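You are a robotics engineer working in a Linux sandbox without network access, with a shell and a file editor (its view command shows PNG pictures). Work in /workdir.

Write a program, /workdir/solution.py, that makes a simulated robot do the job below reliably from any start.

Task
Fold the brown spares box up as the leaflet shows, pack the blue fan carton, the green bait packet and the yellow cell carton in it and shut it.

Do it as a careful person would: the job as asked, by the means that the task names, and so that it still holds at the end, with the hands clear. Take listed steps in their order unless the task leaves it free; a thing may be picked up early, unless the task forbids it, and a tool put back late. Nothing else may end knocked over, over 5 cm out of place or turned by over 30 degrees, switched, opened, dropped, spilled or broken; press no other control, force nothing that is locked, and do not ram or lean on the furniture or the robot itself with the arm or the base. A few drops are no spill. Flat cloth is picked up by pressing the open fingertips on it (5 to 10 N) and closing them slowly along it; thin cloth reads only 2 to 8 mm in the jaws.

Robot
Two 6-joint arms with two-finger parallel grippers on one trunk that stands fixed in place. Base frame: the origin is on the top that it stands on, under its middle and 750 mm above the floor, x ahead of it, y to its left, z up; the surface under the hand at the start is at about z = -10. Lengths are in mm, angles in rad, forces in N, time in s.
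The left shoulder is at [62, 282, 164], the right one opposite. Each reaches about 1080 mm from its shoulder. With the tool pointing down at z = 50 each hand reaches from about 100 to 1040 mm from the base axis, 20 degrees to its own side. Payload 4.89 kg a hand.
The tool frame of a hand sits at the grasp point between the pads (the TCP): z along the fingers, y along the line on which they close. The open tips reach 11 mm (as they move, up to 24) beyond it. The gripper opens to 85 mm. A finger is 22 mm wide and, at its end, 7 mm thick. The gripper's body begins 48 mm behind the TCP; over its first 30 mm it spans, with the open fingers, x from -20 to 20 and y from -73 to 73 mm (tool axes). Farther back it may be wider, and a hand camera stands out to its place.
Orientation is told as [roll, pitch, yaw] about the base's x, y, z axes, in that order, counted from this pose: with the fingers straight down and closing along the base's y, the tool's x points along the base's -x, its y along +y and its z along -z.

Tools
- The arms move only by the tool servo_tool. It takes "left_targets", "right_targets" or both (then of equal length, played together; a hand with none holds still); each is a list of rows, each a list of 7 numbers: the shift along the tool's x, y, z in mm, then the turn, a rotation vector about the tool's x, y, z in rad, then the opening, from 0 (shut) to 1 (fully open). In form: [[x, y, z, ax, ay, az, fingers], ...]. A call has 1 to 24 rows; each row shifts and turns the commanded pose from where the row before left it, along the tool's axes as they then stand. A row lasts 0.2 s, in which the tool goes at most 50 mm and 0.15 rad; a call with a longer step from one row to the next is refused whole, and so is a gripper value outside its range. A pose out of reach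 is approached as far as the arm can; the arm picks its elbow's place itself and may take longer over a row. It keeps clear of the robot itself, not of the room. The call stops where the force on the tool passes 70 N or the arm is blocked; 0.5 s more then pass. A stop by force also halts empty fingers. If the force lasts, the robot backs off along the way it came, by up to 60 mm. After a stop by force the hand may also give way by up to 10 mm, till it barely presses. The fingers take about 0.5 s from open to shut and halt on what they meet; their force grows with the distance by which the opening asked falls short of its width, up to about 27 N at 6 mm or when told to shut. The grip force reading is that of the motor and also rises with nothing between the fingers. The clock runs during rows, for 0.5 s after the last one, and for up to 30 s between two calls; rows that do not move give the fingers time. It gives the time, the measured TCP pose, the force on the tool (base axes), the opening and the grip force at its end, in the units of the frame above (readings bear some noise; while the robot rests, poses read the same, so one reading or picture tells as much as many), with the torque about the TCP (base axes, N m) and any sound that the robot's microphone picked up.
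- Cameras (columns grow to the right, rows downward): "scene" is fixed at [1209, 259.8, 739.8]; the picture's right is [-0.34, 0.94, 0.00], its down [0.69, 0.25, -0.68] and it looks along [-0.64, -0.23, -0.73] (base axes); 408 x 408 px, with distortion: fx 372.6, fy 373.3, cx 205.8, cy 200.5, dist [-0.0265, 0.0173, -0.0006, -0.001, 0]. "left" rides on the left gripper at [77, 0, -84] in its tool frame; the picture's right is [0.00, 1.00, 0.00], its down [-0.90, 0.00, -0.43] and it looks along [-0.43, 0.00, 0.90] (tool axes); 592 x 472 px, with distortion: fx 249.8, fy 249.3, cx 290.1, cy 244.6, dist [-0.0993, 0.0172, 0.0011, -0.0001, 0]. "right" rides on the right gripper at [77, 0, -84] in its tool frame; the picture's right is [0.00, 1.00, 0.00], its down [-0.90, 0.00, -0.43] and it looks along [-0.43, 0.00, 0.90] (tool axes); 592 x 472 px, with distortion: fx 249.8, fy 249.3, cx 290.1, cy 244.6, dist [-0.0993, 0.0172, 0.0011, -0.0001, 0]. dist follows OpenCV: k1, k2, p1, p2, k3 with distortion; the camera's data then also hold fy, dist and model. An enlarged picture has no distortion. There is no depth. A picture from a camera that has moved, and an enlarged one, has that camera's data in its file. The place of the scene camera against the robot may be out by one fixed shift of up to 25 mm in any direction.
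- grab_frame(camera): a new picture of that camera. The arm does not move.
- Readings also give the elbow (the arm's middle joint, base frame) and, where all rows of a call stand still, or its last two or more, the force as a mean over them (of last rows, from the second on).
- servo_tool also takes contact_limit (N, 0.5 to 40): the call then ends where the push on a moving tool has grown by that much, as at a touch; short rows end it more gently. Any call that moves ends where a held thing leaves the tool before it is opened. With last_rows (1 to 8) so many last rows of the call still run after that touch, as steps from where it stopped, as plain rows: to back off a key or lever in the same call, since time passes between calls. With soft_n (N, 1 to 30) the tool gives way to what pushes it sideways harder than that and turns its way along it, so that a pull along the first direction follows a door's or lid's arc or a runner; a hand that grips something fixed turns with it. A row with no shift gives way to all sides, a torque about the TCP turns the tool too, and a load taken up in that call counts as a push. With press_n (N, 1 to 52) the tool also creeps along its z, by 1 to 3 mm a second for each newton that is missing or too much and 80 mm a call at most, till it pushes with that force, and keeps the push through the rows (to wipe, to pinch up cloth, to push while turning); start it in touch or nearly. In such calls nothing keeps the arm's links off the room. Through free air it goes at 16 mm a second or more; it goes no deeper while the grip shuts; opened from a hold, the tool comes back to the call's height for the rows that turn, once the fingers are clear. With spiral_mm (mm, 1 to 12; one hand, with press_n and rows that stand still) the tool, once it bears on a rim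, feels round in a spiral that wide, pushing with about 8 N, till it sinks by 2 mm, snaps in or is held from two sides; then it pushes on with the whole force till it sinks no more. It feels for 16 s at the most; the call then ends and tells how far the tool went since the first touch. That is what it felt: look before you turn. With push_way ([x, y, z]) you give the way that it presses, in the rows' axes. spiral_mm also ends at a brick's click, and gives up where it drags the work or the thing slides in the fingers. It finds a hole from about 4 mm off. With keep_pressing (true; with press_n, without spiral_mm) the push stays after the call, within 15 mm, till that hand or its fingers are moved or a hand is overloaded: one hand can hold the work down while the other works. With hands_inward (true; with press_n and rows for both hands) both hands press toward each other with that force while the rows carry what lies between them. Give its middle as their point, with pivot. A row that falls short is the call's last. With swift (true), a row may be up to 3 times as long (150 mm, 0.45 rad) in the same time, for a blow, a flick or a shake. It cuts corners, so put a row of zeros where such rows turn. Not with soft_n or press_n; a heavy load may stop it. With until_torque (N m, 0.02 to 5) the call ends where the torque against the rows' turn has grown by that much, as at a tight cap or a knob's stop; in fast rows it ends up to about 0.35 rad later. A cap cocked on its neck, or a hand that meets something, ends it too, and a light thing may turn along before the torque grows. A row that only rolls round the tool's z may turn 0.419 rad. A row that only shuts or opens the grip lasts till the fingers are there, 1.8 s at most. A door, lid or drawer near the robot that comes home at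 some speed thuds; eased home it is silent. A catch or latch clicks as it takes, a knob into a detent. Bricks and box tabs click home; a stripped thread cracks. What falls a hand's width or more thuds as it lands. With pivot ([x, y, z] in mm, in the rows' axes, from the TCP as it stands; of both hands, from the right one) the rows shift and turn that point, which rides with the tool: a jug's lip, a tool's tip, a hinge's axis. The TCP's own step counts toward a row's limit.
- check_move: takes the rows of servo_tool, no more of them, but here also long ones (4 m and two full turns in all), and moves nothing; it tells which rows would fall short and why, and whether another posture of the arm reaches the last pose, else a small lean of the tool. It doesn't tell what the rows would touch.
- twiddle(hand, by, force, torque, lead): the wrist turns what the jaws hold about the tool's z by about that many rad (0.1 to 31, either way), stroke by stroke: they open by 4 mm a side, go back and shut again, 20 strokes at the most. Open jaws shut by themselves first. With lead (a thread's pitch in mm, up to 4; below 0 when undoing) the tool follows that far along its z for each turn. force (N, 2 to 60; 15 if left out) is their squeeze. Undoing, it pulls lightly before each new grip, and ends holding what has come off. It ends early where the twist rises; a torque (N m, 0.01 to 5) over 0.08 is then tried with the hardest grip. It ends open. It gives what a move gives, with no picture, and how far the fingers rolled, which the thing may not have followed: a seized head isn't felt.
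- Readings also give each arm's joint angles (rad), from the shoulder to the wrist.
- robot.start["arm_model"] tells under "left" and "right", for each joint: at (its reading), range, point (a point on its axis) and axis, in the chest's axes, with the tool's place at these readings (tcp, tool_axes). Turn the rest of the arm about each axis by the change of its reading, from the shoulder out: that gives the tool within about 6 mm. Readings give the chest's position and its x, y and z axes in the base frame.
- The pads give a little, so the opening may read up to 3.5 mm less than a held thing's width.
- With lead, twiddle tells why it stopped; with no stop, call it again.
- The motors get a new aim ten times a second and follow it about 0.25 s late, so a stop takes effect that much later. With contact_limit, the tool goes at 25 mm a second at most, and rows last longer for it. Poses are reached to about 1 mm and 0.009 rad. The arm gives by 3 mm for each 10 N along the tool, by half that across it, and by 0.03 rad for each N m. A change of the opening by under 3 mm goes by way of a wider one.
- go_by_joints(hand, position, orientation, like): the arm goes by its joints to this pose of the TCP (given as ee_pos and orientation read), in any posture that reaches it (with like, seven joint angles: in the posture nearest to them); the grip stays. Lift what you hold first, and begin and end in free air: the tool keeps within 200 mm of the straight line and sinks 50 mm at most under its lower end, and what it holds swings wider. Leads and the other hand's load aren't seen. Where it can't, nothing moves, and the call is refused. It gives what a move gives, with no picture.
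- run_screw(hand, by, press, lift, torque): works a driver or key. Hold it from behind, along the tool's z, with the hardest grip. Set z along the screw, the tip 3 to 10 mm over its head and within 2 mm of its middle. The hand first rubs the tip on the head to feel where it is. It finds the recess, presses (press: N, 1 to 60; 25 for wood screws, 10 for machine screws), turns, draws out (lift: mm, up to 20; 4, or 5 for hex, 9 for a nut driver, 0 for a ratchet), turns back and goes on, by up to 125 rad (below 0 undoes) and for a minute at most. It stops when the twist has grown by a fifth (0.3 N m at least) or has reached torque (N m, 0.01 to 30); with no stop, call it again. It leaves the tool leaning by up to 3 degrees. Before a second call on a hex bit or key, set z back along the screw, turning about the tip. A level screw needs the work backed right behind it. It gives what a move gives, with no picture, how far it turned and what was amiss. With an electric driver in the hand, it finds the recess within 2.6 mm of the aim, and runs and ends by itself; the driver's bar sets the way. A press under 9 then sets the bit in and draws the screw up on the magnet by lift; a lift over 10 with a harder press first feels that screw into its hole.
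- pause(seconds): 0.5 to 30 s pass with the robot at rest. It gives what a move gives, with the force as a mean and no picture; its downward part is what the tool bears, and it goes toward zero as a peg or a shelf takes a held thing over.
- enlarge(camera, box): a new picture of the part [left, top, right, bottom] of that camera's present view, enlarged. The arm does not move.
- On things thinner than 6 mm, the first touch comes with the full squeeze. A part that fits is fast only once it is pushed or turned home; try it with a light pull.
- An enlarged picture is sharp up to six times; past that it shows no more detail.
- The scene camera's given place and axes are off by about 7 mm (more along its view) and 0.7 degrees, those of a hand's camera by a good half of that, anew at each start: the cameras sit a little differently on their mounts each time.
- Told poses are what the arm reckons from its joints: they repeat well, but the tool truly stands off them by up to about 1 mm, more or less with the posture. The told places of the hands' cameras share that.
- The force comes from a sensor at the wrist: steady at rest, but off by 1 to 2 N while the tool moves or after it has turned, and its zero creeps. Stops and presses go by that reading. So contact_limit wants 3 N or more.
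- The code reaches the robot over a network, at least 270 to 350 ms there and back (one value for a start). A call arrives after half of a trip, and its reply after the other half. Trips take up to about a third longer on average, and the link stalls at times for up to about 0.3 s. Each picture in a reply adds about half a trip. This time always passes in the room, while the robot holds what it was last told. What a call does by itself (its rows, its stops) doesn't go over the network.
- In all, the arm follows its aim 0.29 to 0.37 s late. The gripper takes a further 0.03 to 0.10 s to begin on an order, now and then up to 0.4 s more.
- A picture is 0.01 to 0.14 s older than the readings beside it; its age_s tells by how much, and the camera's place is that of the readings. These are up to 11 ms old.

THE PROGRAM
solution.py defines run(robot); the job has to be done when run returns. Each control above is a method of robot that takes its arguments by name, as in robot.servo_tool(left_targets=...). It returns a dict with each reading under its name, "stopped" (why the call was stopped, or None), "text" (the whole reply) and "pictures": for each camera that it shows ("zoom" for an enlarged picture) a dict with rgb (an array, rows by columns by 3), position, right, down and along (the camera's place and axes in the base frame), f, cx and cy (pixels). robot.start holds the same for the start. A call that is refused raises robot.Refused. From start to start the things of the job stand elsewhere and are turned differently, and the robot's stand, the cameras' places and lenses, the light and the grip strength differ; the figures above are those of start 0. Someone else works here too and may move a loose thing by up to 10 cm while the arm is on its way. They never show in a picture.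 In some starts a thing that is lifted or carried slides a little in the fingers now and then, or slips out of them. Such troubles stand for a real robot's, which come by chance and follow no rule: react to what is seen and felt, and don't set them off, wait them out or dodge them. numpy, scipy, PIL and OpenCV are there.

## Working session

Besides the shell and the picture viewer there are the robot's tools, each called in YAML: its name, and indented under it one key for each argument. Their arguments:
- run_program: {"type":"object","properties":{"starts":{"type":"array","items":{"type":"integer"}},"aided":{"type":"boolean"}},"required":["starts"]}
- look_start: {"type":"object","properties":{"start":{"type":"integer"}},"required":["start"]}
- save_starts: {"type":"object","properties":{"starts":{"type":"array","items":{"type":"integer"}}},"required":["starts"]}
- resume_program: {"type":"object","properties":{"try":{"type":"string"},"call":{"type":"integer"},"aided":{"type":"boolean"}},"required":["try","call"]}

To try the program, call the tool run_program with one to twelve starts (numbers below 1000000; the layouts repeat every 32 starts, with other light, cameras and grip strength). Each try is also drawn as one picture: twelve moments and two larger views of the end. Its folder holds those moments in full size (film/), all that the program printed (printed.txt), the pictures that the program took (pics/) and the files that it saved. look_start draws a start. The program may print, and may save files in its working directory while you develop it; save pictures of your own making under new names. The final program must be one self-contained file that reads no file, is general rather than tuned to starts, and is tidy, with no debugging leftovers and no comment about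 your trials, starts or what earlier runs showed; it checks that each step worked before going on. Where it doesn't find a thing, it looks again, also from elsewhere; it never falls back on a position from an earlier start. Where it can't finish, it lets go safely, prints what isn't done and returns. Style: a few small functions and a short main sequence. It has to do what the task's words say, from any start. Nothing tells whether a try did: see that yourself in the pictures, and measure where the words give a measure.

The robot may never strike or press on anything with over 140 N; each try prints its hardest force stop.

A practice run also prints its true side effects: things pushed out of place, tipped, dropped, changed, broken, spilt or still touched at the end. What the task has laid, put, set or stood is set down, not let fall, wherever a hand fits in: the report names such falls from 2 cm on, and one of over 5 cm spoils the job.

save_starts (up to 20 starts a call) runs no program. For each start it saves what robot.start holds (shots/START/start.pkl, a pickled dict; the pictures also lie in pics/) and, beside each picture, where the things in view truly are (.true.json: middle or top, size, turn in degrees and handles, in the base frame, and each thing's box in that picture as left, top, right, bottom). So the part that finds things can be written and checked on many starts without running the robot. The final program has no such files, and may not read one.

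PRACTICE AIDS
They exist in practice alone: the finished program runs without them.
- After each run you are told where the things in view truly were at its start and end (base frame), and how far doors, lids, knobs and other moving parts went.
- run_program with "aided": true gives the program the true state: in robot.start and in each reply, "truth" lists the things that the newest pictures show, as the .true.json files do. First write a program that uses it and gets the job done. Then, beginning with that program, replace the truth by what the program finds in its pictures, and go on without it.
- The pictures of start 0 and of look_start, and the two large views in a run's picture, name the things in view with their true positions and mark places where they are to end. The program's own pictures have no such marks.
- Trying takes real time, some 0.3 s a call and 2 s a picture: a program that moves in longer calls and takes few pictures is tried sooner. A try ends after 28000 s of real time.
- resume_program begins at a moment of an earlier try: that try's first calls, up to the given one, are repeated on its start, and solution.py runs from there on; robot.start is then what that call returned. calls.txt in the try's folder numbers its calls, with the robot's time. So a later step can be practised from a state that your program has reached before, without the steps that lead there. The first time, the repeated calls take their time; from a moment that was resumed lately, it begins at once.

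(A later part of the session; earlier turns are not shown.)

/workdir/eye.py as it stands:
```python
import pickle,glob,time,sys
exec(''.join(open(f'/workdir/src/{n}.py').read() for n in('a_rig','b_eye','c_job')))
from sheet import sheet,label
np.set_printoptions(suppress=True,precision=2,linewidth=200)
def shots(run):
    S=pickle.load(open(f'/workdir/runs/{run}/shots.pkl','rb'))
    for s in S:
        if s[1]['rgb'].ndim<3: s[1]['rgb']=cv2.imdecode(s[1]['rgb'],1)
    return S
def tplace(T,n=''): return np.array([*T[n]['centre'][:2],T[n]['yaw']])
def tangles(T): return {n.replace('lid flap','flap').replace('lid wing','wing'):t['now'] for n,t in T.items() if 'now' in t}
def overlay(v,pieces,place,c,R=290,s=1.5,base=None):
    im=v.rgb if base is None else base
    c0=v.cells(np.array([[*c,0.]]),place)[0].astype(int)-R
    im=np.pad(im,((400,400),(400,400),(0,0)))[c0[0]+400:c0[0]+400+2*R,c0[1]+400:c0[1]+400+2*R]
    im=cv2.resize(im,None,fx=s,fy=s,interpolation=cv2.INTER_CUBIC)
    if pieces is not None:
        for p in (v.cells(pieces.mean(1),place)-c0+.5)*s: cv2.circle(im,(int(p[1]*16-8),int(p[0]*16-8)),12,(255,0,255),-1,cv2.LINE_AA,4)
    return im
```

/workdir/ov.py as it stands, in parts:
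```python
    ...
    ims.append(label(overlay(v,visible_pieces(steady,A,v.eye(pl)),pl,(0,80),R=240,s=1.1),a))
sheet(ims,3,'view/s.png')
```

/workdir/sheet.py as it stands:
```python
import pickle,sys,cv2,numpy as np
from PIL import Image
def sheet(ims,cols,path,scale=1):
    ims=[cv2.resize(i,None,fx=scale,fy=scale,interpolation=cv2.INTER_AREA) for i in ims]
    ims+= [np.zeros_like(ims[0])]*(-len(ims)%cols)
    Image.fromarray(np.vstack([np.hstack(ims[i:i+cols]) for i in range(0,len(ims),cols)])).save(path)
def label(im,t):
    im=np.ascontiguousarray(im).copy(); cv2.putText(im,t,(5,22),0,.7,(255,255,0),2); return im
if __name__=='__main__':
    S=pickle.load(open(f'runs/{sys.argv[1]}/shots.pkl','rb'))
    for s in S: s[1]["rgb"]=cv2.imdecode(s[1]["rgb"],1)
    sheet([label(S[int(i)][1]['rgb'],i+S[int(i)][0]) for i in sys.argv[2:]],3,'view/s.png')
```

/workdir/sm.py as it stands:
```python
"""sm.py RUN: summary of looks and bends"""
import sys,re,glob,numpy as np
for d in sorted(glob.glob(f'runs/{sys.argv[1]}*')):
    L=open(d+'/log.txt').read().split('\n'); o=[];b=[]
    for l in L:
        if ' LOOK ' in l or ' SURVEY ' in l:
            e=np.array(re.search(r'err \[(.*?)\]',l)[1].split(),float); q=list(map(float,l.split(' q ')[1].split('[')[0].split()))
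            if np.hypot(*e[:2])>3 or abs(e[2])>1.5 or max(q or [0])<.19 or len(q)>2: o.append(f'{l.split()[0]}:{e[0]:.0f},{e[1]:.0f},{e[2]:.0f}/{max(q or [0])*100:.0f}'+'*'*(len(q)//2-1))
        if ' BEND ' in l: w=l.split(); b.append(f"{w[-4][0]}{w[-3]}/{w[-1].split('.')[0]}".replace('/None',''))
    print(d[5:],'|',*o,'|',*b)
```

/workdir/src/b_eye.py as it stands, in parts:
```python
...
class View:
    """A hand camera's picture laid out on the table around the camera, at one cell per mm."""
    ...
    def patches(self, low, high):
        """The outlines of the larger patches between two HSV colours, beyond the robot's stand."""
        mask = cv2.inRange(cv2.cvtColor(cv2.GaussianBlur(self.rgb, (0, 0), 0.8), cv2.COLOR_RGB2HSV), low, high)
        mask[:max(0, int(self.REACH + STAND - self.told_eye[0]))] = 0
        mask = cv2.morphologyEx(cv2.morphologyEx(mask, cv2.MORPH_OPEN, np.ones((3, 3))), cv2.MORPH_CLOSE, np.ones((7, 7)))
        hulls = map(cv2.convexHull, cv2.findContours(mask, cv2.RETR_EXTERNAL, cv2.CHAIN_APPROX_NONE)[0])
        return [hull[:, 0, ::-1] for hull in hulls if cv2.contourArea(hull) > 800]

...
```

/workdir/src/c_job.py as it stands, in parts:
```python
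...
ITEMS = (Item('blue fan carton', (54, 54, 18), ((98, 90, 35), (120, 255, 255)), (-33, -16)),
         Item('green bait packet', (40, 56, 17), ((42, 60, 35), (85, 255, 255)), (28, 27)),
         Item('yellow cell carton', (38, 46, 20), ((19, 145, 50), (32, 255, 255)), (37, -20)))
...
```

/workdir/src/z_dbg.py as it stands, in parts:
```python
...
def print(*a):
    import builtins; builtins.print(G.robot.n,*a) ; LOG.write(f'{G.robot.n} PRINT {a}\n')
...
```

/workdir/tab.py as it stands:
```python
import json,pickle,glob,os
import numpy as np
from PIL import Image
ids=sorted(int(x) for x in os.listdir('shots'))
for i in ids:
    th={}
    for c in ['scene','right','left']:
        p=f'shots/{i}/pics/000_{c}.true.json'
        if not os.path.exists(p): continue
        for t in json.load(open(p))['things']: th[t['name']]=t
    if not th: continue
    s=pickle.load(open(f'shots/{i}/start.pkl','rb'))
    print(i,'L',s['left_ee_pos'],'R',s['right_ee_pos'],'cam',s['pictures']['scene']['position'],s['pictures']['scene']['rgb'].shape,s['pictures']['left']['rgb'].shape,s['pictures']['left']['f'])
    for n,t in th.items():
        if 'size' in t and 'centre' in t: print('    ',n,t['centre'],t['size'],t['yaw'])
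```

```bash
cd /workdir; mkdir -p old/v57; cp src/*.py old/v57/; python sm.py 057 | sed -E 's/[0-9]+:-?[012],-?[012],-?[01]\/[234][0-9]\* //g'; cat > t9.py <<'E'
from eye import *
ims=[]
for tag,p,T,t in shots('057_start23')[2:6]:
    v=View(p,p['mount']); it=ITEMS[2]
    print([ (cv2.contourArea(o),o.mean(0)-450+v.told_eye[:2]) for o in v.patches(*it.colours)])
    ims.append(label(p['rgb'],str(p['n'])))
sheet(ims,2,'view/s.png')
E
python t9.py; python tab.py | cut -c1-150
```

```text
057_start15 | 46:-0,-1,0/38 | s87/88 s89/89 e61/60 e61/61 e79/78 e81/78 e91/91 e93/92 w99/98 w97/97 f55/54
057_start16 | 48:0,-1,0/38 204:3,-1,-1/24 | s89/89 s87/86 e61/60 e59/60 e79/79 e79/78 e89/90 e93/92 w99/97 w99/96 f55/53
057_start20 | 46:-0,-0,0/36 | s87/88 s87/89 e61/60 e61/61 e79/78 e81/79 e93/93 e93/91 w97/97 w99/97 f57/54
057_start22 | 47:-1,0,0/36 | s89/89 s89/88 e59/59 e61/59 e79/78 e81/79 e93/92 e91/91 w97/96 w97/97 f55/54
057_start23 | |
057_start24 | 54:0,1,1/40 | s89/89 s89/90 e59/60 e59/60 e81/78 e79/78 e93/92 e93/91 w97/97 w99/97 f53/53
057_start25 | 47:0,0,0/38 | s91/90 s87/87 e61/60 e59/60 e79/78 e79/78 e93/93 e91/91 w97/97 w99/97 f55/54
057_start26 | 13:0,3,-0/32 54:-1,3,-0/37 173:-0,3,-0/35* 211:-3,4,0/27 231:-0,4,-0/29 248:-0,3,-0/28 265:-0,3,-0/27 282:1,3,-0/28 | s91/88 s87/90 e59/59 e61/60 e79/78 e81/79 e91/91 e93/92 w95/96 w99/97 f55/54
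057_start27 | 48:0,3,-0/41 166:0,3,-1/33* 204:3,4,-1/25 224:3,3,-0/28 241:0,4,-0/27 257:1,4,-1/25 | s91/89 s89/88 e59/60 e59/59 e79/78 e79/79 e91/91 e93/91 w101/98 w97/98 f53/54
057_start28 | 54:1,2,0/34 249:2,2,0/24 266:4,2,-0/24 | s87/86 s87/88 e61/59 e59/59 e81/79 e81/79 e91/92 e91/91 w99/97 w97/97 f55/54
057_start29 | 55:-0,-0,0/35 | s89/89 s89/87 e59/60 e61/61 e79/77 e79/78 e91/91 e93/92 w97/97 w97/97 f55/54
057_start8 | 48:1,1,-0/39 206:4,1,-1/26 260:1,3,-0/29 | s87/87 s89/89 e59/60 e57/59 e79/79 e79/79 e93/92 e91/90 w101/98 w97/97 f55/54
[]
[]
[(1402.0, array([ 370.06, -199.41]))]
[]
0 L [610.1, 293.5, 225.0] R [532.1, -175.1, 317.5] cam [1209.   259.8  739.8] (408, 408, 3) (472, 592, 3) 249.8
     brown spares box [769.0, 53.0, -8.0] [163.0, 123.0, 3.0] 124.0
     blue fan carton [430.0, -56.0, 11.0] [54.0, 54.0, 18.0] 11.0
     green bait packet [409.0, 27.0, 11.0] [40.0, 56.0, 17.0] 14.0
     yellow cell carton [389.0, 109.0, 12.0] [38.0, 46.0, 20.0] 17.0
     box leaflet [647.0, -333.0, 123.0] [420.0, 193.0, 265.0] 177.0
1 L [641.0, 359.3, 247.4] R [591.5, -176.1, 267.9] cam [1175.4   11.8  861.5] (408, 408, 3) (472, 592, 3) 249.8
     brown spares box [773.0, 38.0, -8.0] [163.0, 123.0, 3.0] -112.0
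     blue fan carton [290.0, -6.0, 11.0] [54.0, 54.0, 18.0] -65.0
     green bait packet [365.0, 35.0, 11.0] [40.0, 56.0, 17.0] -62.0
     yellow cell carton [440.0, 75.0, 12.0] [38.0, 46.0, 20.0] -58.0
     box leaflet [746.0, -364.0, 123.0] [420.0, 193.0, 265.0] 160.0
     narrow parts board [365.0, 35.0, -4.0] [110.0, 260.0, 12.0] -62.0
2 L [495.2, 263.7, 278.4] R [511.3, -230.3, 267.1] cam [1152.4  326.1  755.4] (408, 408, 3) (472, 592, 3) 249.8
     brown spares box [644.0, -81.0, -8.0] [163.0, 123.0, 3.0] -94.0
     blue fan carton [436.0, 56.0, 11.0] [54.0, 54.0, 18.0] 58.0
     green bait packet [362.0, 96.0, 11.0] [40.0, 56.0, 17.0] 62.0
     yellow cell carton [287.0, 137.0, 12.0] [38.0, 46.0, 20.0] 65.0
     box leaflet [683.0, -329.0, 123.0] [420.0, 193.0, 265.0] 176.0
     narrow parts board [362.0, 96.0, -4.0] [110.0, 260.0, 12.0] 62.0
3 L [540.4, 247.7, 268.5] R [595.7, -258.2, 242.6] cam [1128.3  367.2  769.6] (408, 408, 3) (472, 592, 3) 249.8
     brown spares box [811.0, 56.0, -8.0] [163.0, 123.0, 3.0] -172.0
     blue fan carton [309.0, 42.0, 11.0] [54.0, 54.0, 18.0] -141.0
     green bait packet [366.0, -21.0, 11.0] [40.0, 56.0, 17.0] -137.0
     yellow cell carton [424.0, -83.0, 12.0] [38.0, 46.0, 20.0] -134.0
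     box leaflet [782.0, -357.0, 123.0] [420.0, 193.0, 265.0] -168.0
4 L [573.8, 313.3, 332.2] R [637.2, -280.4, 259.2] cam [1196.2  310.2  678.1] (408, 408, 3) (472, 592, 3) 249.8
     brown spares box [792.0, 39.0, -8.0] [163.0, 123.0, 3.0] 38.0
     blue fan carton [444.0, 2.0, 11.0] [54.0, 54.0, 18.0] 86.0
     green bait packet [359.0, 4.0, 11.0] [40.0, 56.0, 17.0] 89.0
     yellow cell carton [274.0, 5.0, 12.0] [38.0, 46.0, 20.0] 92.0
     box leaflet [646.0, -302.0, 123.0] [420.0, 193.0, 265.0] 162.0
5 L [526.7, 192.2, 267.6] R [558.7, -272.6, 332.7] cam [1151.8  307.3  765.5] (408, 408, 3) (472, 592, 3) 249.8
     brown spares box [719.0, 1.0, -8.0] [163.0, 123.0, 3.0] -62.0
     blue fan carton [427.0, -90.0, 11.0] [54.0, 54.0, 18.0] 45.0
     green bait packet [363.0, -34.0, 11.0] [40.0, 56.0, 17.0] 49.0
     yellow cell carton [299.0, 22.0, 12.0] [38.0, 46.0, 20.0] 52.0
     box leaflet [665.0, -329.0, 123.0] [420.0, 193.0, 265.0] -179.0
     narrow parts board [363.0, -34.0, -4.0] [110.0, 260.0, 12.0] 49.0
6 L [494.9, 265.0, 276.1] R [531.7, -178.2, 315.6] cam [ 638.2  272.7 1031.5] (408, 408, 3) (472, 592, 3) 249.8
     brown spares box [675.0, -28.0, -8.0] [163.0, 123.0, 3.0] -125.0
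     blue fan carton [423.0, -9.0, 11.0] [54.0, 54.0, 18.0] 41.0
     green bait packet [364.0, 51.0, 11.0] [40.0, 56.0, 17.0] 45.0
     yellow cell carton [304.0, 112.0, 12.0] [38.0, 46.0, 20.0] 48.0
     box leaflet [762.0, -347.0, 123.0] [420.0, 193.0, 265.0] 159.0
     narrow parts board [364.0, 51.0, -4.0] [110.0, 260.0, 12.0] 45.0
7 L [512.4, 227.5, 225.2] R [635.9, -314.6, 256.0] cam [1241.1  202.3  681.9] (408, 408, 3) (472, 592, 3) 249.8
     brown spares box [696.0, 4.0, -8.0] [163.0, 123.0, 3.0] -107.0
     blue fan carton [424.0, 36.0, 11.0] [54.0, 54.0, 18.0] 137.0
     green bait packet [369.0, -29.0, 11.0] [40.0, 56.0, 17.0] 140.0
     yellow cell carton [314.0, -94.0, 12.0] [38.0, 46.0, 20.0] 143.0
     box leaflet [793.0, -291.0, 123.0] [420.0, 193.0, 265.0] 170.0
     narrow parts board [369.0, -29.0, -4.0] [110.0, 260.0, 12.0] 140.0
8 L [529.2, 186.4, 322.9] R [533.7, -172.6, 330.1] cam [1178.4  541.8  602.8] (408, 408, 3) (472, 592, 3) 249.8
     brown spares box [839.0, -50.0, -8.0] [163.0, 123.0, 3.0] 29.0
     blue fan carton [384.0, 54.0, 11.0] [54.0, 54.0, 18.0] -89.0
     green bait packet [468.0, 60.0, 11.0] [40.0, 56.0, 17.0] -86.0
     yellow cell carton [553.0, 66.0, 12.0] [38.0, 46.0, 20.0] -82.0
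     narrow parts board [468.0, 60.0, -4.0] [110.0, 260.0, 12.0] -86.0
     box leaflet [781.0, -366.0, 123.0] [420.0, 193.0, 265.0] -162.0
9 L [574.4, 231.6, 316.5] R [627.0, -400.7, 281.5] cam [1039.3  238.1  876.3] (408, 408, 3) (472, 592, 3) 249.8
     brown spares box [821.0, -67.0, -8.0] [163.0, 123.0, 3.0] 87.0
     blue fan carton [465.0, 0.0, 11.0] [54.0, 54.0, 18.0] 101.0
     green bait packet [382.0, -22.0, 11.0] [40.0, 56.0, 17.0] 105.0
     yellow cell carton [300.0, -44.0, 12.0] [38.0, 46.0, 20.0] 108.0
     box leaflet [804.0, -300.0, 123.0] [420.0, 193.0, 265.0] -175.0
10 L [637.3, 293.2, 314.9] R [525.7, -196.5, 311.9] cam [1248.3  373.   612.1] (408, 408, 3) (472, 592, 3) 249.8
     brown spares box [747.0, 51.0, -8.0] [163.0, 123.0, 3.0] -95.0
     blue fan carton [427.0, -75.0, 11.0] [54.0, 54.0, 18.0] -35.0
     green bait packet [472.0, -2.0, 11.0] [40.0, 56.0, 17.0] -31.0
     yellow cell carton [516.0, 71.0, 12.0] [38.0, 46.0, 20.0] -28.0
     box leaflet [720.0, -331.0, 123.0] [420.0, 193.0, 265.0] 168.0
     narrow parts board [472.0, -2.0, -4.0] [110.0, 260.0, 12.0] -31.0
11 L [517.4, 217.2, 264.4] R [558.2, -298.0, 284.5] cam [964.6 339.2 853.4] (408, 408, 3) (472, 592, 3) 249.8
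     brown spares box [738.0, 49.0, -8.0] [163.0, 123.0, 3.0] 121.0
     blue fan carton [417.0, 53.0, 11.0] [54.0, 54.0, 18.0] 160.0
     green bait packet [393.0, -28.0, 11.0] [40.0, 56.0, 17.0] 163.0
     yellow cell carton [369.0, -110.0, 12.0] [38.0, 46.0, 20.0] 167.0
     box leaflet [848.0, -272.0, 123.0] [420.0, 193.0, 265.0] -162.0
     narrow parts board [393.0, -28.0, -4.0] [110.0, 260.0, 12.0] 163.0
12 L [606.9, 288.8, 285.9] R [544.6, -135.2, 286.6] cam [1001.7  324.1  843.8] (408, 408, 3) (472, 592, 3) 249.8
     brown spares box [794.0, 37.0, -8.0] [163.0, 123.0, 3.0] 88.0
     blue fan carton [313.0, -1.0, 11.0] [54.0, 54.0, 18.0] -60.0
     green bait packet [384.0, 46.0, 11.0] [40.0, 56.0, 17.0] -57.0
     yellow cell carton [456.0, 92.0, 12.0] [38.0, 46.0, 20.0] -54.0
     narrow parts board [384.0, 46.0, -4.0] [110.0, 260.0, 12.0] -57.0
     box leaflet [840.0, -264.0, 123.0] [420.0, 193.0, 265.0] -159.0
14 L [528.0, 189.9, 309.4] R [571.0, -241.4, 323.4] cam [1079.3  259.5  838.7] (408, 408, 3) (472, 592, 3) 249.8
     brown spares box [740.0, 50.0, -8.0] [163.0, 123.0, 3.0] -108.0
     blue fan carton [326.0, -105.0, 11.0] [54.0, 54.0, 18.0] -58.0
     green bait packet [395.0, -56.0, 11.0] [40.0, 56.0, 17.0] -55.0
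     yellow cell carton [465.0, -7.0, 12.0] [38.0, 46.0, 20.0] -52.0
     box leaflet [706.0, -330.0, 123.0] [420.0, 193.0, 265.0] 171.0
     narrow parts board [395.0, -56.0, -4.0] [110.0, 260.0, 12.0] -55.0
15 L [546.2, 127.9, 252.4] R [528.3, -298.9, 291.4] cam [1181.6  233.6  707.7] (408, 408, 3) (472, 592, 3) 249.8
     brown spares box [780.0, 47.0, -8.0] [163.0, 123.0, 3.0] 121.0
     blue fan carton [337.0, -105.0, 11.0] [54.0, 54.0, 18.0] -112.0
     green bait packet [418.0, -132.0, 11.0] [40.0, 56.0, 17.0] -109.0
     yellow cell carton [499.0, -159.0, 12.0] [38.0, 46.0, 20.0] -105.0
     box leaflet [701.0, -366.0, 123.0] [420.0, 193.0, 265.0] 173.0
     narrow parts board [418.0, -132.0, -4.0] [110.0, 260.0, 12.0] -109.0
16 L [606.7, 203.2, 236.0] R [575.8, -294.0, 290.1] cam [1067.2  185.7  797.3] (408, 408, 3) (472, 592, 3) 249.8
     brown spares box [631.0, -118.0, -8.0] [163.0, 123.0, 3.0] -84.0
     blue fan carton [278.0, -32.0, 11.0] [54.0, 54.0, 18.0] -76.0
     green bait packet [359.0, -7.0, 11.0] [40.0, 56.0, 17.0] -73.0
     yellow cell carton [440.0, 18.0, 12.0] [38.0, 46.0, 20.0] -69.0
     box leaflet [740.0, -359.0, 123.0] [420.0, 193.0, 265.0] -169.0
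17 L [597.7, 329.7, 294.2] R [537.8, -159.8, 324.2] cam [1014.5  217.8  761.7] (408, 408, 3) (472, 592, 3) 249.8
     brown spares box [696.0, 58.0, -8.0] [163.0, 123.0, 3.0] 23.0
     blue fan carton [469.0, -35.0, 11.0] [54.0, 54.0, 18.0] 89.0
     green bait packet [384.0, -39.0, 11.0] [40.0, 56.0, 17.0] 93.0
     yellow cell carton [300.0, -43.0, 12.0] [38.0, 46.0, 20.0] 96.0
     box leaflet [641.0, -366.0, 123.0] [420.0, 193.0, 265.0] -168.0
     narrow parts board [384.0, -39.0, -4.0] [110.0, 260.0, 12.0] 93.0
18 L [664.7, 309.8, 246.6] R [643.6, -267.1, 271.0] cam [1198.3  453.4  679.2] (408, 408, 3) (472, 592, 3) 249.8
     brown spares box [798.0, 29.0, -8.0] [163.0, 123.0, 3.0] -151.0
     blue fan carton [473.0, 50.0, 11.0] [54.0, 54.0, 18.0] 168.0
     green bait packet [460.0, -34.0, 11.0] [40.0, 56.0, 17.0] 171.0
     yellow cell carton [446.0, -118.0, 12.0] [38.0, 46.0, 20.0] 174.0
     box leaflet [634.0, -366.0, 123.0] [420.0, 193.0, 265.0] 179.0
19 L [642.6, 237.2, 281.0] R [617.7, -320.2, 226.1] cam [-29.3 102.8 771.8] (408, 408, 3) (472, 592, 3) 249.8
     brown spares box [726.0, -6.0, -8.0] [163.0, 123.0, 3.0] -102.0
     blue fan carton [398.0, -107.0, 11.0] [54.0, 54.0, 18.0] 12.0
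     green bait packet [376.0, -25.0, 11.0] [40.0, 56.0, 17.0] 15.0
     yellow cell carton [354.0, 57.0, 12.0] [38.0, 46.0, 20.0] 18.0
     box leaflet [690.0, -352.0, 123.0] [420.0, 193.0, 265.0] -160.0
20 L [660.0, 258.5, 256.4] R [543.7, -140.9, 323.5] cam [1141.7  203.1  820.2] (408, 408, 3) (472, 592, 3) 249.8
     brown spares box [850.0, 48.0, -8.0] [163.0, 123.0, 3.0] 134.0
     blue fan carton [441.0, 65.0, 11.0] [54.0, 54.0, 18.0] 111.0
     green bait packet [363.0, 30.0, 11.0] [40.0, 56.0, 17.0] 115.0
     yellow cell carton [286.0, -5.0, 12.0] [38.0, 46.0, 20.0] 118.0
     box leaflet [688.0, -312.0, 123.0] [420.0, 193.0, 265.0] 175.0
21 L [560.7, 219.1, 241.1] R [566.3, -215.3, 307.5] cam [1253.1  425.4  689.5] (408, 408, 3) (472, 592, 3) 249.8
     brown spares box [775.0, 29.0, -8.0] [163.0, 123.0, 3.0] -122.0
     blue fan carton [555.0, 61.0, 11.0] [54.0, 54.0, 18.0] 88.0
     green bait packet [470.0, 59.0, 11.0] [40.0, 56.0, 17.0] 92.0
     yellow cell carton [385.0, 56.0, 12.0] [38.0, 46.0, 20.0] 95.0
     box leaflet [654.0, -268.0, 123.0] [420.0, 193.0, 265.0] 179.0
     narrow parts board [470.0, 59.0, -4.0] [110.0, 260.0, 12.0] 92.0
22 L [571.1, 278.6, 322.1] R [541.4, -146.7, 296.7] cam [1192.3  261.7  822.2] (408, 408, 3) (472, 592, 3) 249.8
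     brown spares box [738.0, 60.0, -8.0] [163.0, 123.0, 3.0] -76.0
     blue fan carton [457.0, -56.0, 11.0] [54.0, 54.0, 18.0] 8.0
     green bait packet [439.0, 27.0, 11.0] [40.0, 56.0, 17.0] 12.0
     yellow cell carton [422.0, 111.0, 12.0] [38.0, 46.0, 20.0] 15.0
     narrow parts board [439.0, 27.0, -4.0] [110.0, 260.0, 12.0] 12.0
     box leaflet [817.0, -343.0, 123.0] [420.0, 193.0, 265.0] 178.0
23 L [638.2, 270.5, 299.1] R [520.5, -209.5, 296.0] cam [1256.2  306.2  665.1] (408, 408, 3) (472, 592, 3) 249.8
     brown spares box [801.0, 47.0, -8.0] [163.0, 123.0, 3.0] 61.0
     blue fan carton [451.0, -34.0, 11.0] [54.0, 54.0, 18.0] 155.0
     green bait packet [420.0, -114.0, 11.0] [40.0, 56.0, 17.0] 159.0
     yellow cell carton [390.0, -193.0, 12.0] [38.0, 46.0, 20.0] 162.0
     narrow parts board [420.0, -114.0, -4.0] [110.0, 260.0, 12.0] 159.0
     box leaflet [779.0, -310.0, 123.0] [420.0, 193.0, 265.0] 179.0
24 L [656.8, 251.7, 242.6] R [484.2, -283.9, 255.8] cam [1171.2  362.8  673.1] (408, 408, 3) (472, 592, 3) 249.8
     brown spares box [690.0, -40.0, -8.0] [163.0, 123.0, 3.0] 113.0
     blue fan carton [407.0, 68.0, 11.0] [54.0, 54.0, 18.0] 149.0
     green bait packet [367.0, -7.0, 11.0] [40.0, 56.0, 17.0] 152.0
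     yellow cell carton [328.0, -83.0, 12.0] [38.0, 46.0, 20.0] 155.0
     box leaflet [787.0, -330.0, 123.0] [420.0, 193.0, 265.0] -175.0
25 L [559.9, 229.2, 315.1] R [509.6, -234.8, 257.4] cam [1236.3  421.1 1154.7] (408, 408, 3) (472, 592, 3) 249.8
     brown spares box [703.0, 31.0, -8.0] [163.0, 123.0, 3.0] -90.0
     blue fan carton [313.0, -34.0, 11.0] [54.0, 54.0, 18.0] -82.0
     green bait packet [397.0, -18.0, 11.0] [40.0, 56.0, 17.0] -79.0
     yellow cell carton [480.0, -2.0, 12.0] [38.0, 46.0, 20.0] -76.0
     narrow parts board [397.0, -18.0, -4.0] [110.0, 260.0, 12.0] -79.0
     box leaflet [864.0, -276.0, 123.0] [420.0, 193.0, 265.0] 174.0
26 L [549.1, 224.5, 274.3] R [551.1, -224.0, 237.7] cam [1132.8  166.   737.3] (408, 408, 3) (472, 592, 3) 249.8
     brown spares box [728.0, 6.0, -8.0] [163.0, 123.0, 3.0] 117.0
     blue fan carton [267.0, 10.0, 11.0] [54.0, 54.0, 18.0] -107.0
     green bait packet [349.0, -10.0, 11.0] [40.0, 56.0, 17.0] -104.0
     yellow cell carton [432.0, -31.0, 12.0] [38.0, 46.0, 20.0] -100.0
     box leaflet [669.0, -350.0, 123.0] [420.0, 193.0, 265.0] 165.0
27 L [642.8, 290.2, 263.5] R [530.9, -180.4, 270.7] cam [1070.9  357.3  817.6] (408, 408, 3) (472, 592, 3) 249.8
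     brown spares box [765.0, 71.0, -8.0] [163.0, 123.0, 3.0] -118.0
     blue fan carton [482.0, 20.0, 11.0] [54.0, 54.0, 18.0] 179.0
     green bait packet [486.0, -65.0, 11.0] [40.0, 56.0, 17.0] -177.0
     yellow cell carton [490.0, -150.0, 12.0] [38.0, 46.0, 20.0] -174.0
     narrow parts board [486.0, -65.0, -4.0] [110.0, 260.0, 12.0] -177.0
     box leaflet [812.0, -302.0, 123.0] [420.0, 193.0, 265.0] -172.0
28 L [520.6, 209.8, 240.6] R [629.6, -174.6, 251.8] cam [938.7 592.1 639.2] (408, 408, 3) (472, 592, 3) 249.8
     brown spares box [765.0, 37.0, -8.0] [163.0, 123.0, 3.0] 171.0
     blue fan carton [306.0, 3.0, 11.0] [54.0, 54.0, 18.0] -84.0
     green bait packet [390.0, 17.0, 11.0] [40.0, 56.0, 17.0] -81.0
     yellow cell carton [474.0, 31.0, 12.0] [38.0, 46.0, 20.0] -77.0
     box leaflet [726.0, -358.0, 123.0] [420.0, 193.0, 265.0] -164.0
     narrow parts board [390.0, 17.0, -4.0] [110.0, 260.0, 12.0] -81.0
29 L [556.3, 230.3, 284.8] R [513.4, -225.8, 226.8] cam [1246.3  141.2  848.2] (408, 408, 3) (472, 592, 3) 249.8
     brown spares box [783.0, 5.0, -8.0] [163.0, 123.0, 3.0] -94.0
     blue fan carton [461.0, 164.0, 11.0] [54.0, 54.0, 18.0] -177.0
     green bait packet [470.0, 79.0, 11.0] [40.0, 56.0, 17.0] -174.0
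     yellow cell carton [479.0, -5.0, 12.0] [38.0, 46.0, 20.0] -170.0
     narrow parts board [470.0, 79.0, -4.0] [110.0, 260.0, 12.0] -174.0
     box leaflet [801.0, -329.0, 123.0] [420.0, 193.0, 265.0] 161.0
30 L [519.1, 311.4, 298.7] R [648.9, -275.6, 285.1] cam [1152.7  430.1  758.8] (408, 408, 3) (472, 592, 3) 249.8
     brown spares box [750.0, -50.0, -8.0] [163.0, 123.0, 3.0] -17.0
     blue fan carton [437.0, 0.0, 11.0] [54.0, 54.0, 18.0] 1.0
     green bait packet [431.0, 85.0, 11.0] [40.0, 56.0, 17.0] 4.0
     yellow cell carton [425.0, 170.0, 12.0] [38.0, 46.0, 20.0] 8.0
     box leaflet [697.0, -368.0, 123.0] [420.0, 193.0, 265.0] -169.0
     narrow parts board [431.0, 85.0, -4.0] [110.0, 260.0, 12.0] 4.0
31 L [665.9, 263.2, 229.9] R [560.2, -221.0, 329.8] cam [1117.4  252.1  771.8] (408, 408, 3) (472, 592, 3) 249.8
     brown spares box [796.0, 11.0, -8.0] [163.0, 123.0, 3.0] 85.0
     blue fan carton [403.0, -12.0, 11.0] [54.0, 54.0, 18.0] 138.0
     green bait packet [349.0, -78.0, 11.0] [40.0, 56.0, 17.0] 141.0
     yellow cell carton [296.0, -144.0, 12.0] [38.0, 46.0, 20.0] 145.0
     box leaflet [726.0, -260.0, 123.0] [420.0, 193.0, 265.0] 169.0
45 L [683.7, 213.8, 231.4] R [579.4, -279.5, 242.3] cam [1079.1  253.   819. ] (408, 408, 3) (472, 592, 3) 249.8
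     brown spares box [740.0, 63.0, -8.0] [163.0, 123.0, 3.0] -81.0
     blue fan carton [395.0, -109.0, 11.0] [54.0, 54.0, 18.0] -108.0
     green bait packet [477.0, -130.0, 11.0] [40.0, 56.0, 17.0] -104.0
     yellow cell carton [560.0, -151.0, 12.0] [38.0, 46.0, 20.0] -101.0
     box leaflet [695.0, -344.0, 123.0] [420.0, 193.0, 265.0] 177.0
     narrow parts board [477.0, -130.0, -4.0] [110.0, 260.0, 12.0] -104.0
```

View /workdir/view/s.png

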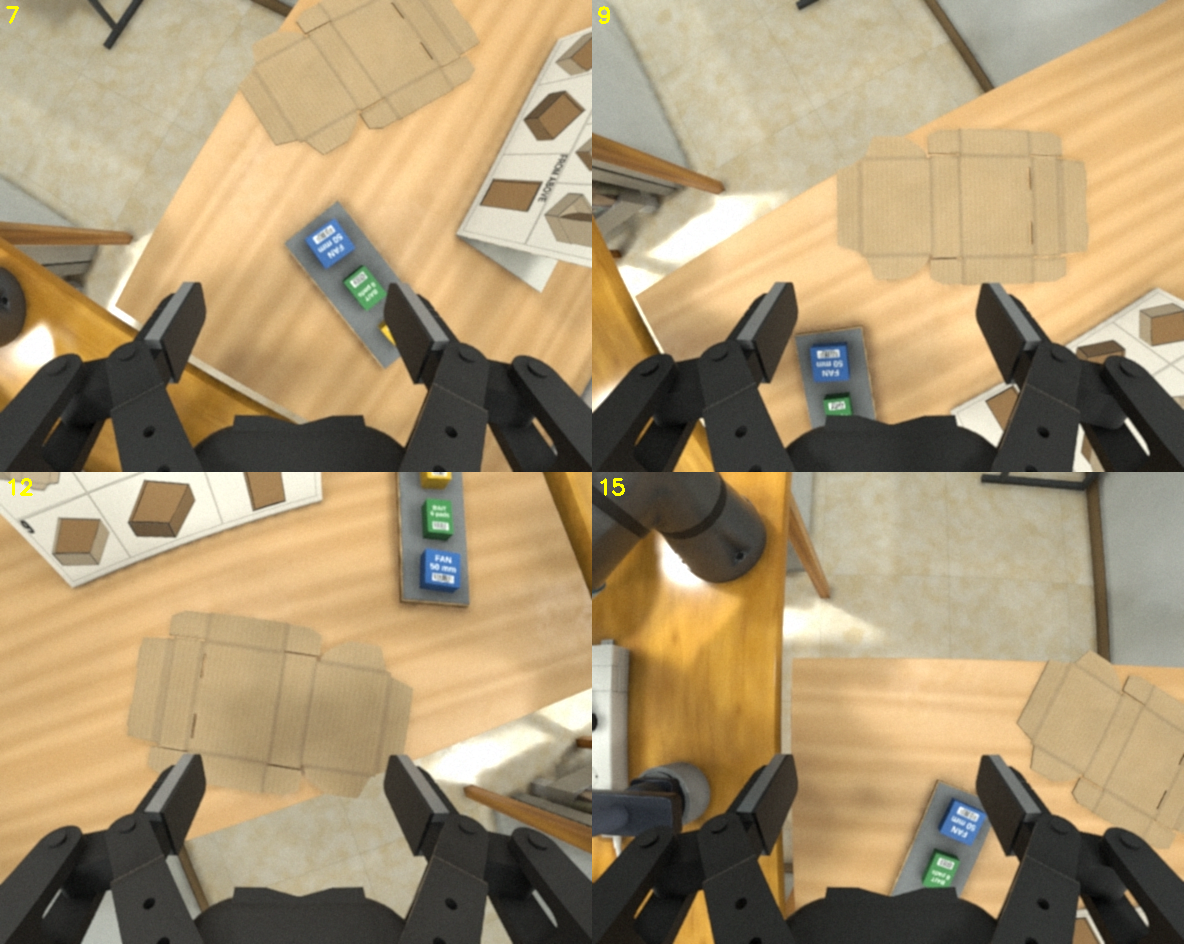

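```bash
cd /workdir && wc -l src/*.py && cat src/a_rig.py
```

```text
  153 src/a_rig.py
  189 src/b_eye.py
  468 src/c_job.py
   76 src/z_dbg.py
  886 total
import re
from collections import namedtuple
from contextlib import contextmanager, suppress

import cv2
import numpy as np
from scipy.ndimage import gaussian_filter, map_coordinates
from scipy.optimize import least_squares
from scipy.spatial.transform import Rotation

TABLE = -10.0
DOWN = np.diag([-1.0, 1.0, -1.0])
ARM_FOOT = {'left': (60, 420), 'right': (60, -420)}
LEAST_SPIN = {'left': -15, 'right': 15}
FIELDS = ('x', 'y', 'z', 'spin', 'lean_x', 'lean_y', 'gap')
to = dict


class Unfinished(Exception):
    """A step did not work."""


def tries(trouble, ways=range(3)):
    """Yields each way to try; a loop that uses them all up has failed."""
    yield from ways
    raise Unfinished(trouble)


def sin(degrees):
    return np.sin(np.radians(degrees))


def cos(degrees):
    return np.cos(np.radians(degrees))


def wrap(degrees, period=360):
    return (degrees + period / 2) % period - period / 2


def turned(points, degrees):
    return np.asarray(points, float) @ [[cos(degrees), sin(degrees)], [-sin(degrees), cos(degrees)]]


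def placed(points, place):
    """Points of a frame that lies at place = (x, y, yaw), in the base frame."""
    return turned(points, place[2]) + place[:2]


def tip_length(gap):
    """How far the fingertips reach beyond the TCP."""
    return np.sqrt(57.5 ** 2 - (gap / 2 - 5.7) ** 2) - 33.4


def tool_frame(pose):
    lean = Rotation.from_rotvec([-pose[5], pose[4], 0], degrees=True)
    axes = (lean * Rotation.from_euler('z', pose[3] - 180, degrees=True)).as_matrix() @ DOWN
    return pose[:3] + [0, 0, TABLE] - tip_length(pose[6]) * axes[:, 2], axes


def servo_row(start, end):
    (here, axes), (there, new_axes) = tool_frame(start), tool_frame(end)
    turn = Rotation.from_matrix(axes.T @ new_axes).as_rotvec()
    return np.r_[(there - here) @ axes, turn, np.clip(end[6] / 85, 0, 1)].round(7).tolist()


class Rig:
    """Moves the hands through waypoints given in the frame at self.place, which is that of the box.

    A pose holds FIELDS: the point between the fingertips (z above the table), the azimuth of the
    hand's camera, the degrees by which the wrist leans toward x and y, and the opening in mm.
    """

    def __init__(self, robot):
        self.robot, self.state, self.clicks = robot, robot.start, 0
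        self.place, self.angles, self.clear_from = np.zeros(3), {}, 0
        self.aim = {hand: self.measured(hand) for hand in ARM_FOOT}
        self.mounts = {hand: np.zeros(6) for hand in ARM_FOOT}

    @contextmanager
    def frame(self, *place):
        outer, self.place = self.place, np.array(place, float)
        try:
            yield
        finally:
            self.place = outer

    def subframe(self, x, y, yaw):
        return self.frame(*placed((x, y), self.place), self.place[2] + yaw)

    def measured(self, hand):
        turn = Rotation.from_euler('xyz', self.state[hand + '_orientation'])
        up, gap = turn.apply([0, 0, 1]), min(self.state[hand + '_opening'], 85)
        lean = np.degrees(up[:2]) / np.sinc(np.arccos(min(up[2], 1)) / np.pi)
        spin = (Rotation.from_rotvec([lean[1], -lean[0], 0], degrees=True) * turn).as_rotvec(degrees=True)[2]
        tip = self.state[hand + '_ee_pos'] - tip_length(gap) * up - [0, 0, TABLE]
        return np.r_[tip, (spin + 180 - LEAST_SPIN[hand]) % 360 + LEAST_SPIN[hand], lean, gap]

    def local(self, pose):
        yaw = self.place[2]
        values = np.r_[turned(pose[:2] - self.place[:2], -yaw), pose[2], pose[3] - yaw, turned(pose[4:6], -yaw), pose[6]]
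        return dict(zip(FIELDS, values))

    def pose(self, hand):
        return self.local(self.measured(hand))

    def force(self, hand):
        return np.array(self.state[hand + '_wrist_force'])

    def changed(self, hand, pose, change):
        p = np.array(list({**self.local(pose), **change}.values()), float)
        spin = (p[3] + self.place[2] - LEAST_SPIN[hand]) % 360 + LEAST_SPIN[hand]
        return np.r_[placed(p[:2], self.place), p[2], spin, turned(p[4:6], self.place[2]), p[6]]

    def move(self, hand, *waypoints, step=30, rest=0, **options):
        """Each waypoint names the fields that change; step is in mm a row, rest in rows at the end."""
        path = [self.aim[hand]]
        for change in waypoints:
            end = self.changed(hand, path[-1], change)
            span = end - path[-1]
            rows = 1 + int(max(np.linalg.norm(span[:3]) / step, np.linalg.norm(span[3:6]) / 8))
            path.extend(np.linspace(path[-1], end, rows + 1)[1:])
        self.play({hand: path + path[-1:] * rest}, options)
        if self.aim[hand][2] > 65:
            # Rows are relative, so in free air the reckoned aim is drawn toward the readings.
            self.aim[hand][:6] += wrap(self.measured(hand) - self.aim[hand])[:6] / 2

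    def play(self, paths, options):
        """Card that slides off a finger ends a call as a lost load; both hands then take up their aims again."""
        while max(map(len, paths.values())) > 1:
            rows = {hand + '_targets': list(map(servo_row, path, path[1:25])) for hand, path in paths.items()}
            self.note(self.robot.servo_tool(**rows, **options))
            lost = re.search(r'row (\d+).*left the tool', self.state['text'])
            here = {hand: np.r_[self.measured(hand)[:6], aim[6]] for hand, aim in self.aim.items()}
            if not lost and (self.state['stopped'] or 'out of reach' in self.state['text']):
                self.aim.update({hand: here[hand] for hand in (here if self.state['stopped'] else paths)})
                if 'contact_limit' in options:
                    return
                raise Unfinished('a move fell short: ' + (self.state['stopped'] or 'out of reach'))
            done = int(lost[1]) if lost else max(map(len, rows.values()))
            paths = {hand: path[done:] for hand, path in paths.items()}
            self.aim.update({hand: path[0] for hand, path in paths.items()})
            if lost:
                length = max(map(len, paths.values()))
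                paths = {hand: [*np.linspace(np.r_[here[hand][:6], aim[6]], aim, 5), *paths.get(hand, [aim] * length)]
                         for hand, aim in self.aim.items()}

    def wait(self, seconds):
        self.note(self.robot.pause(seconds=seconds))

    def note(self, state):
        self.state = state
        self.clicks += state['text'].count('click')
```

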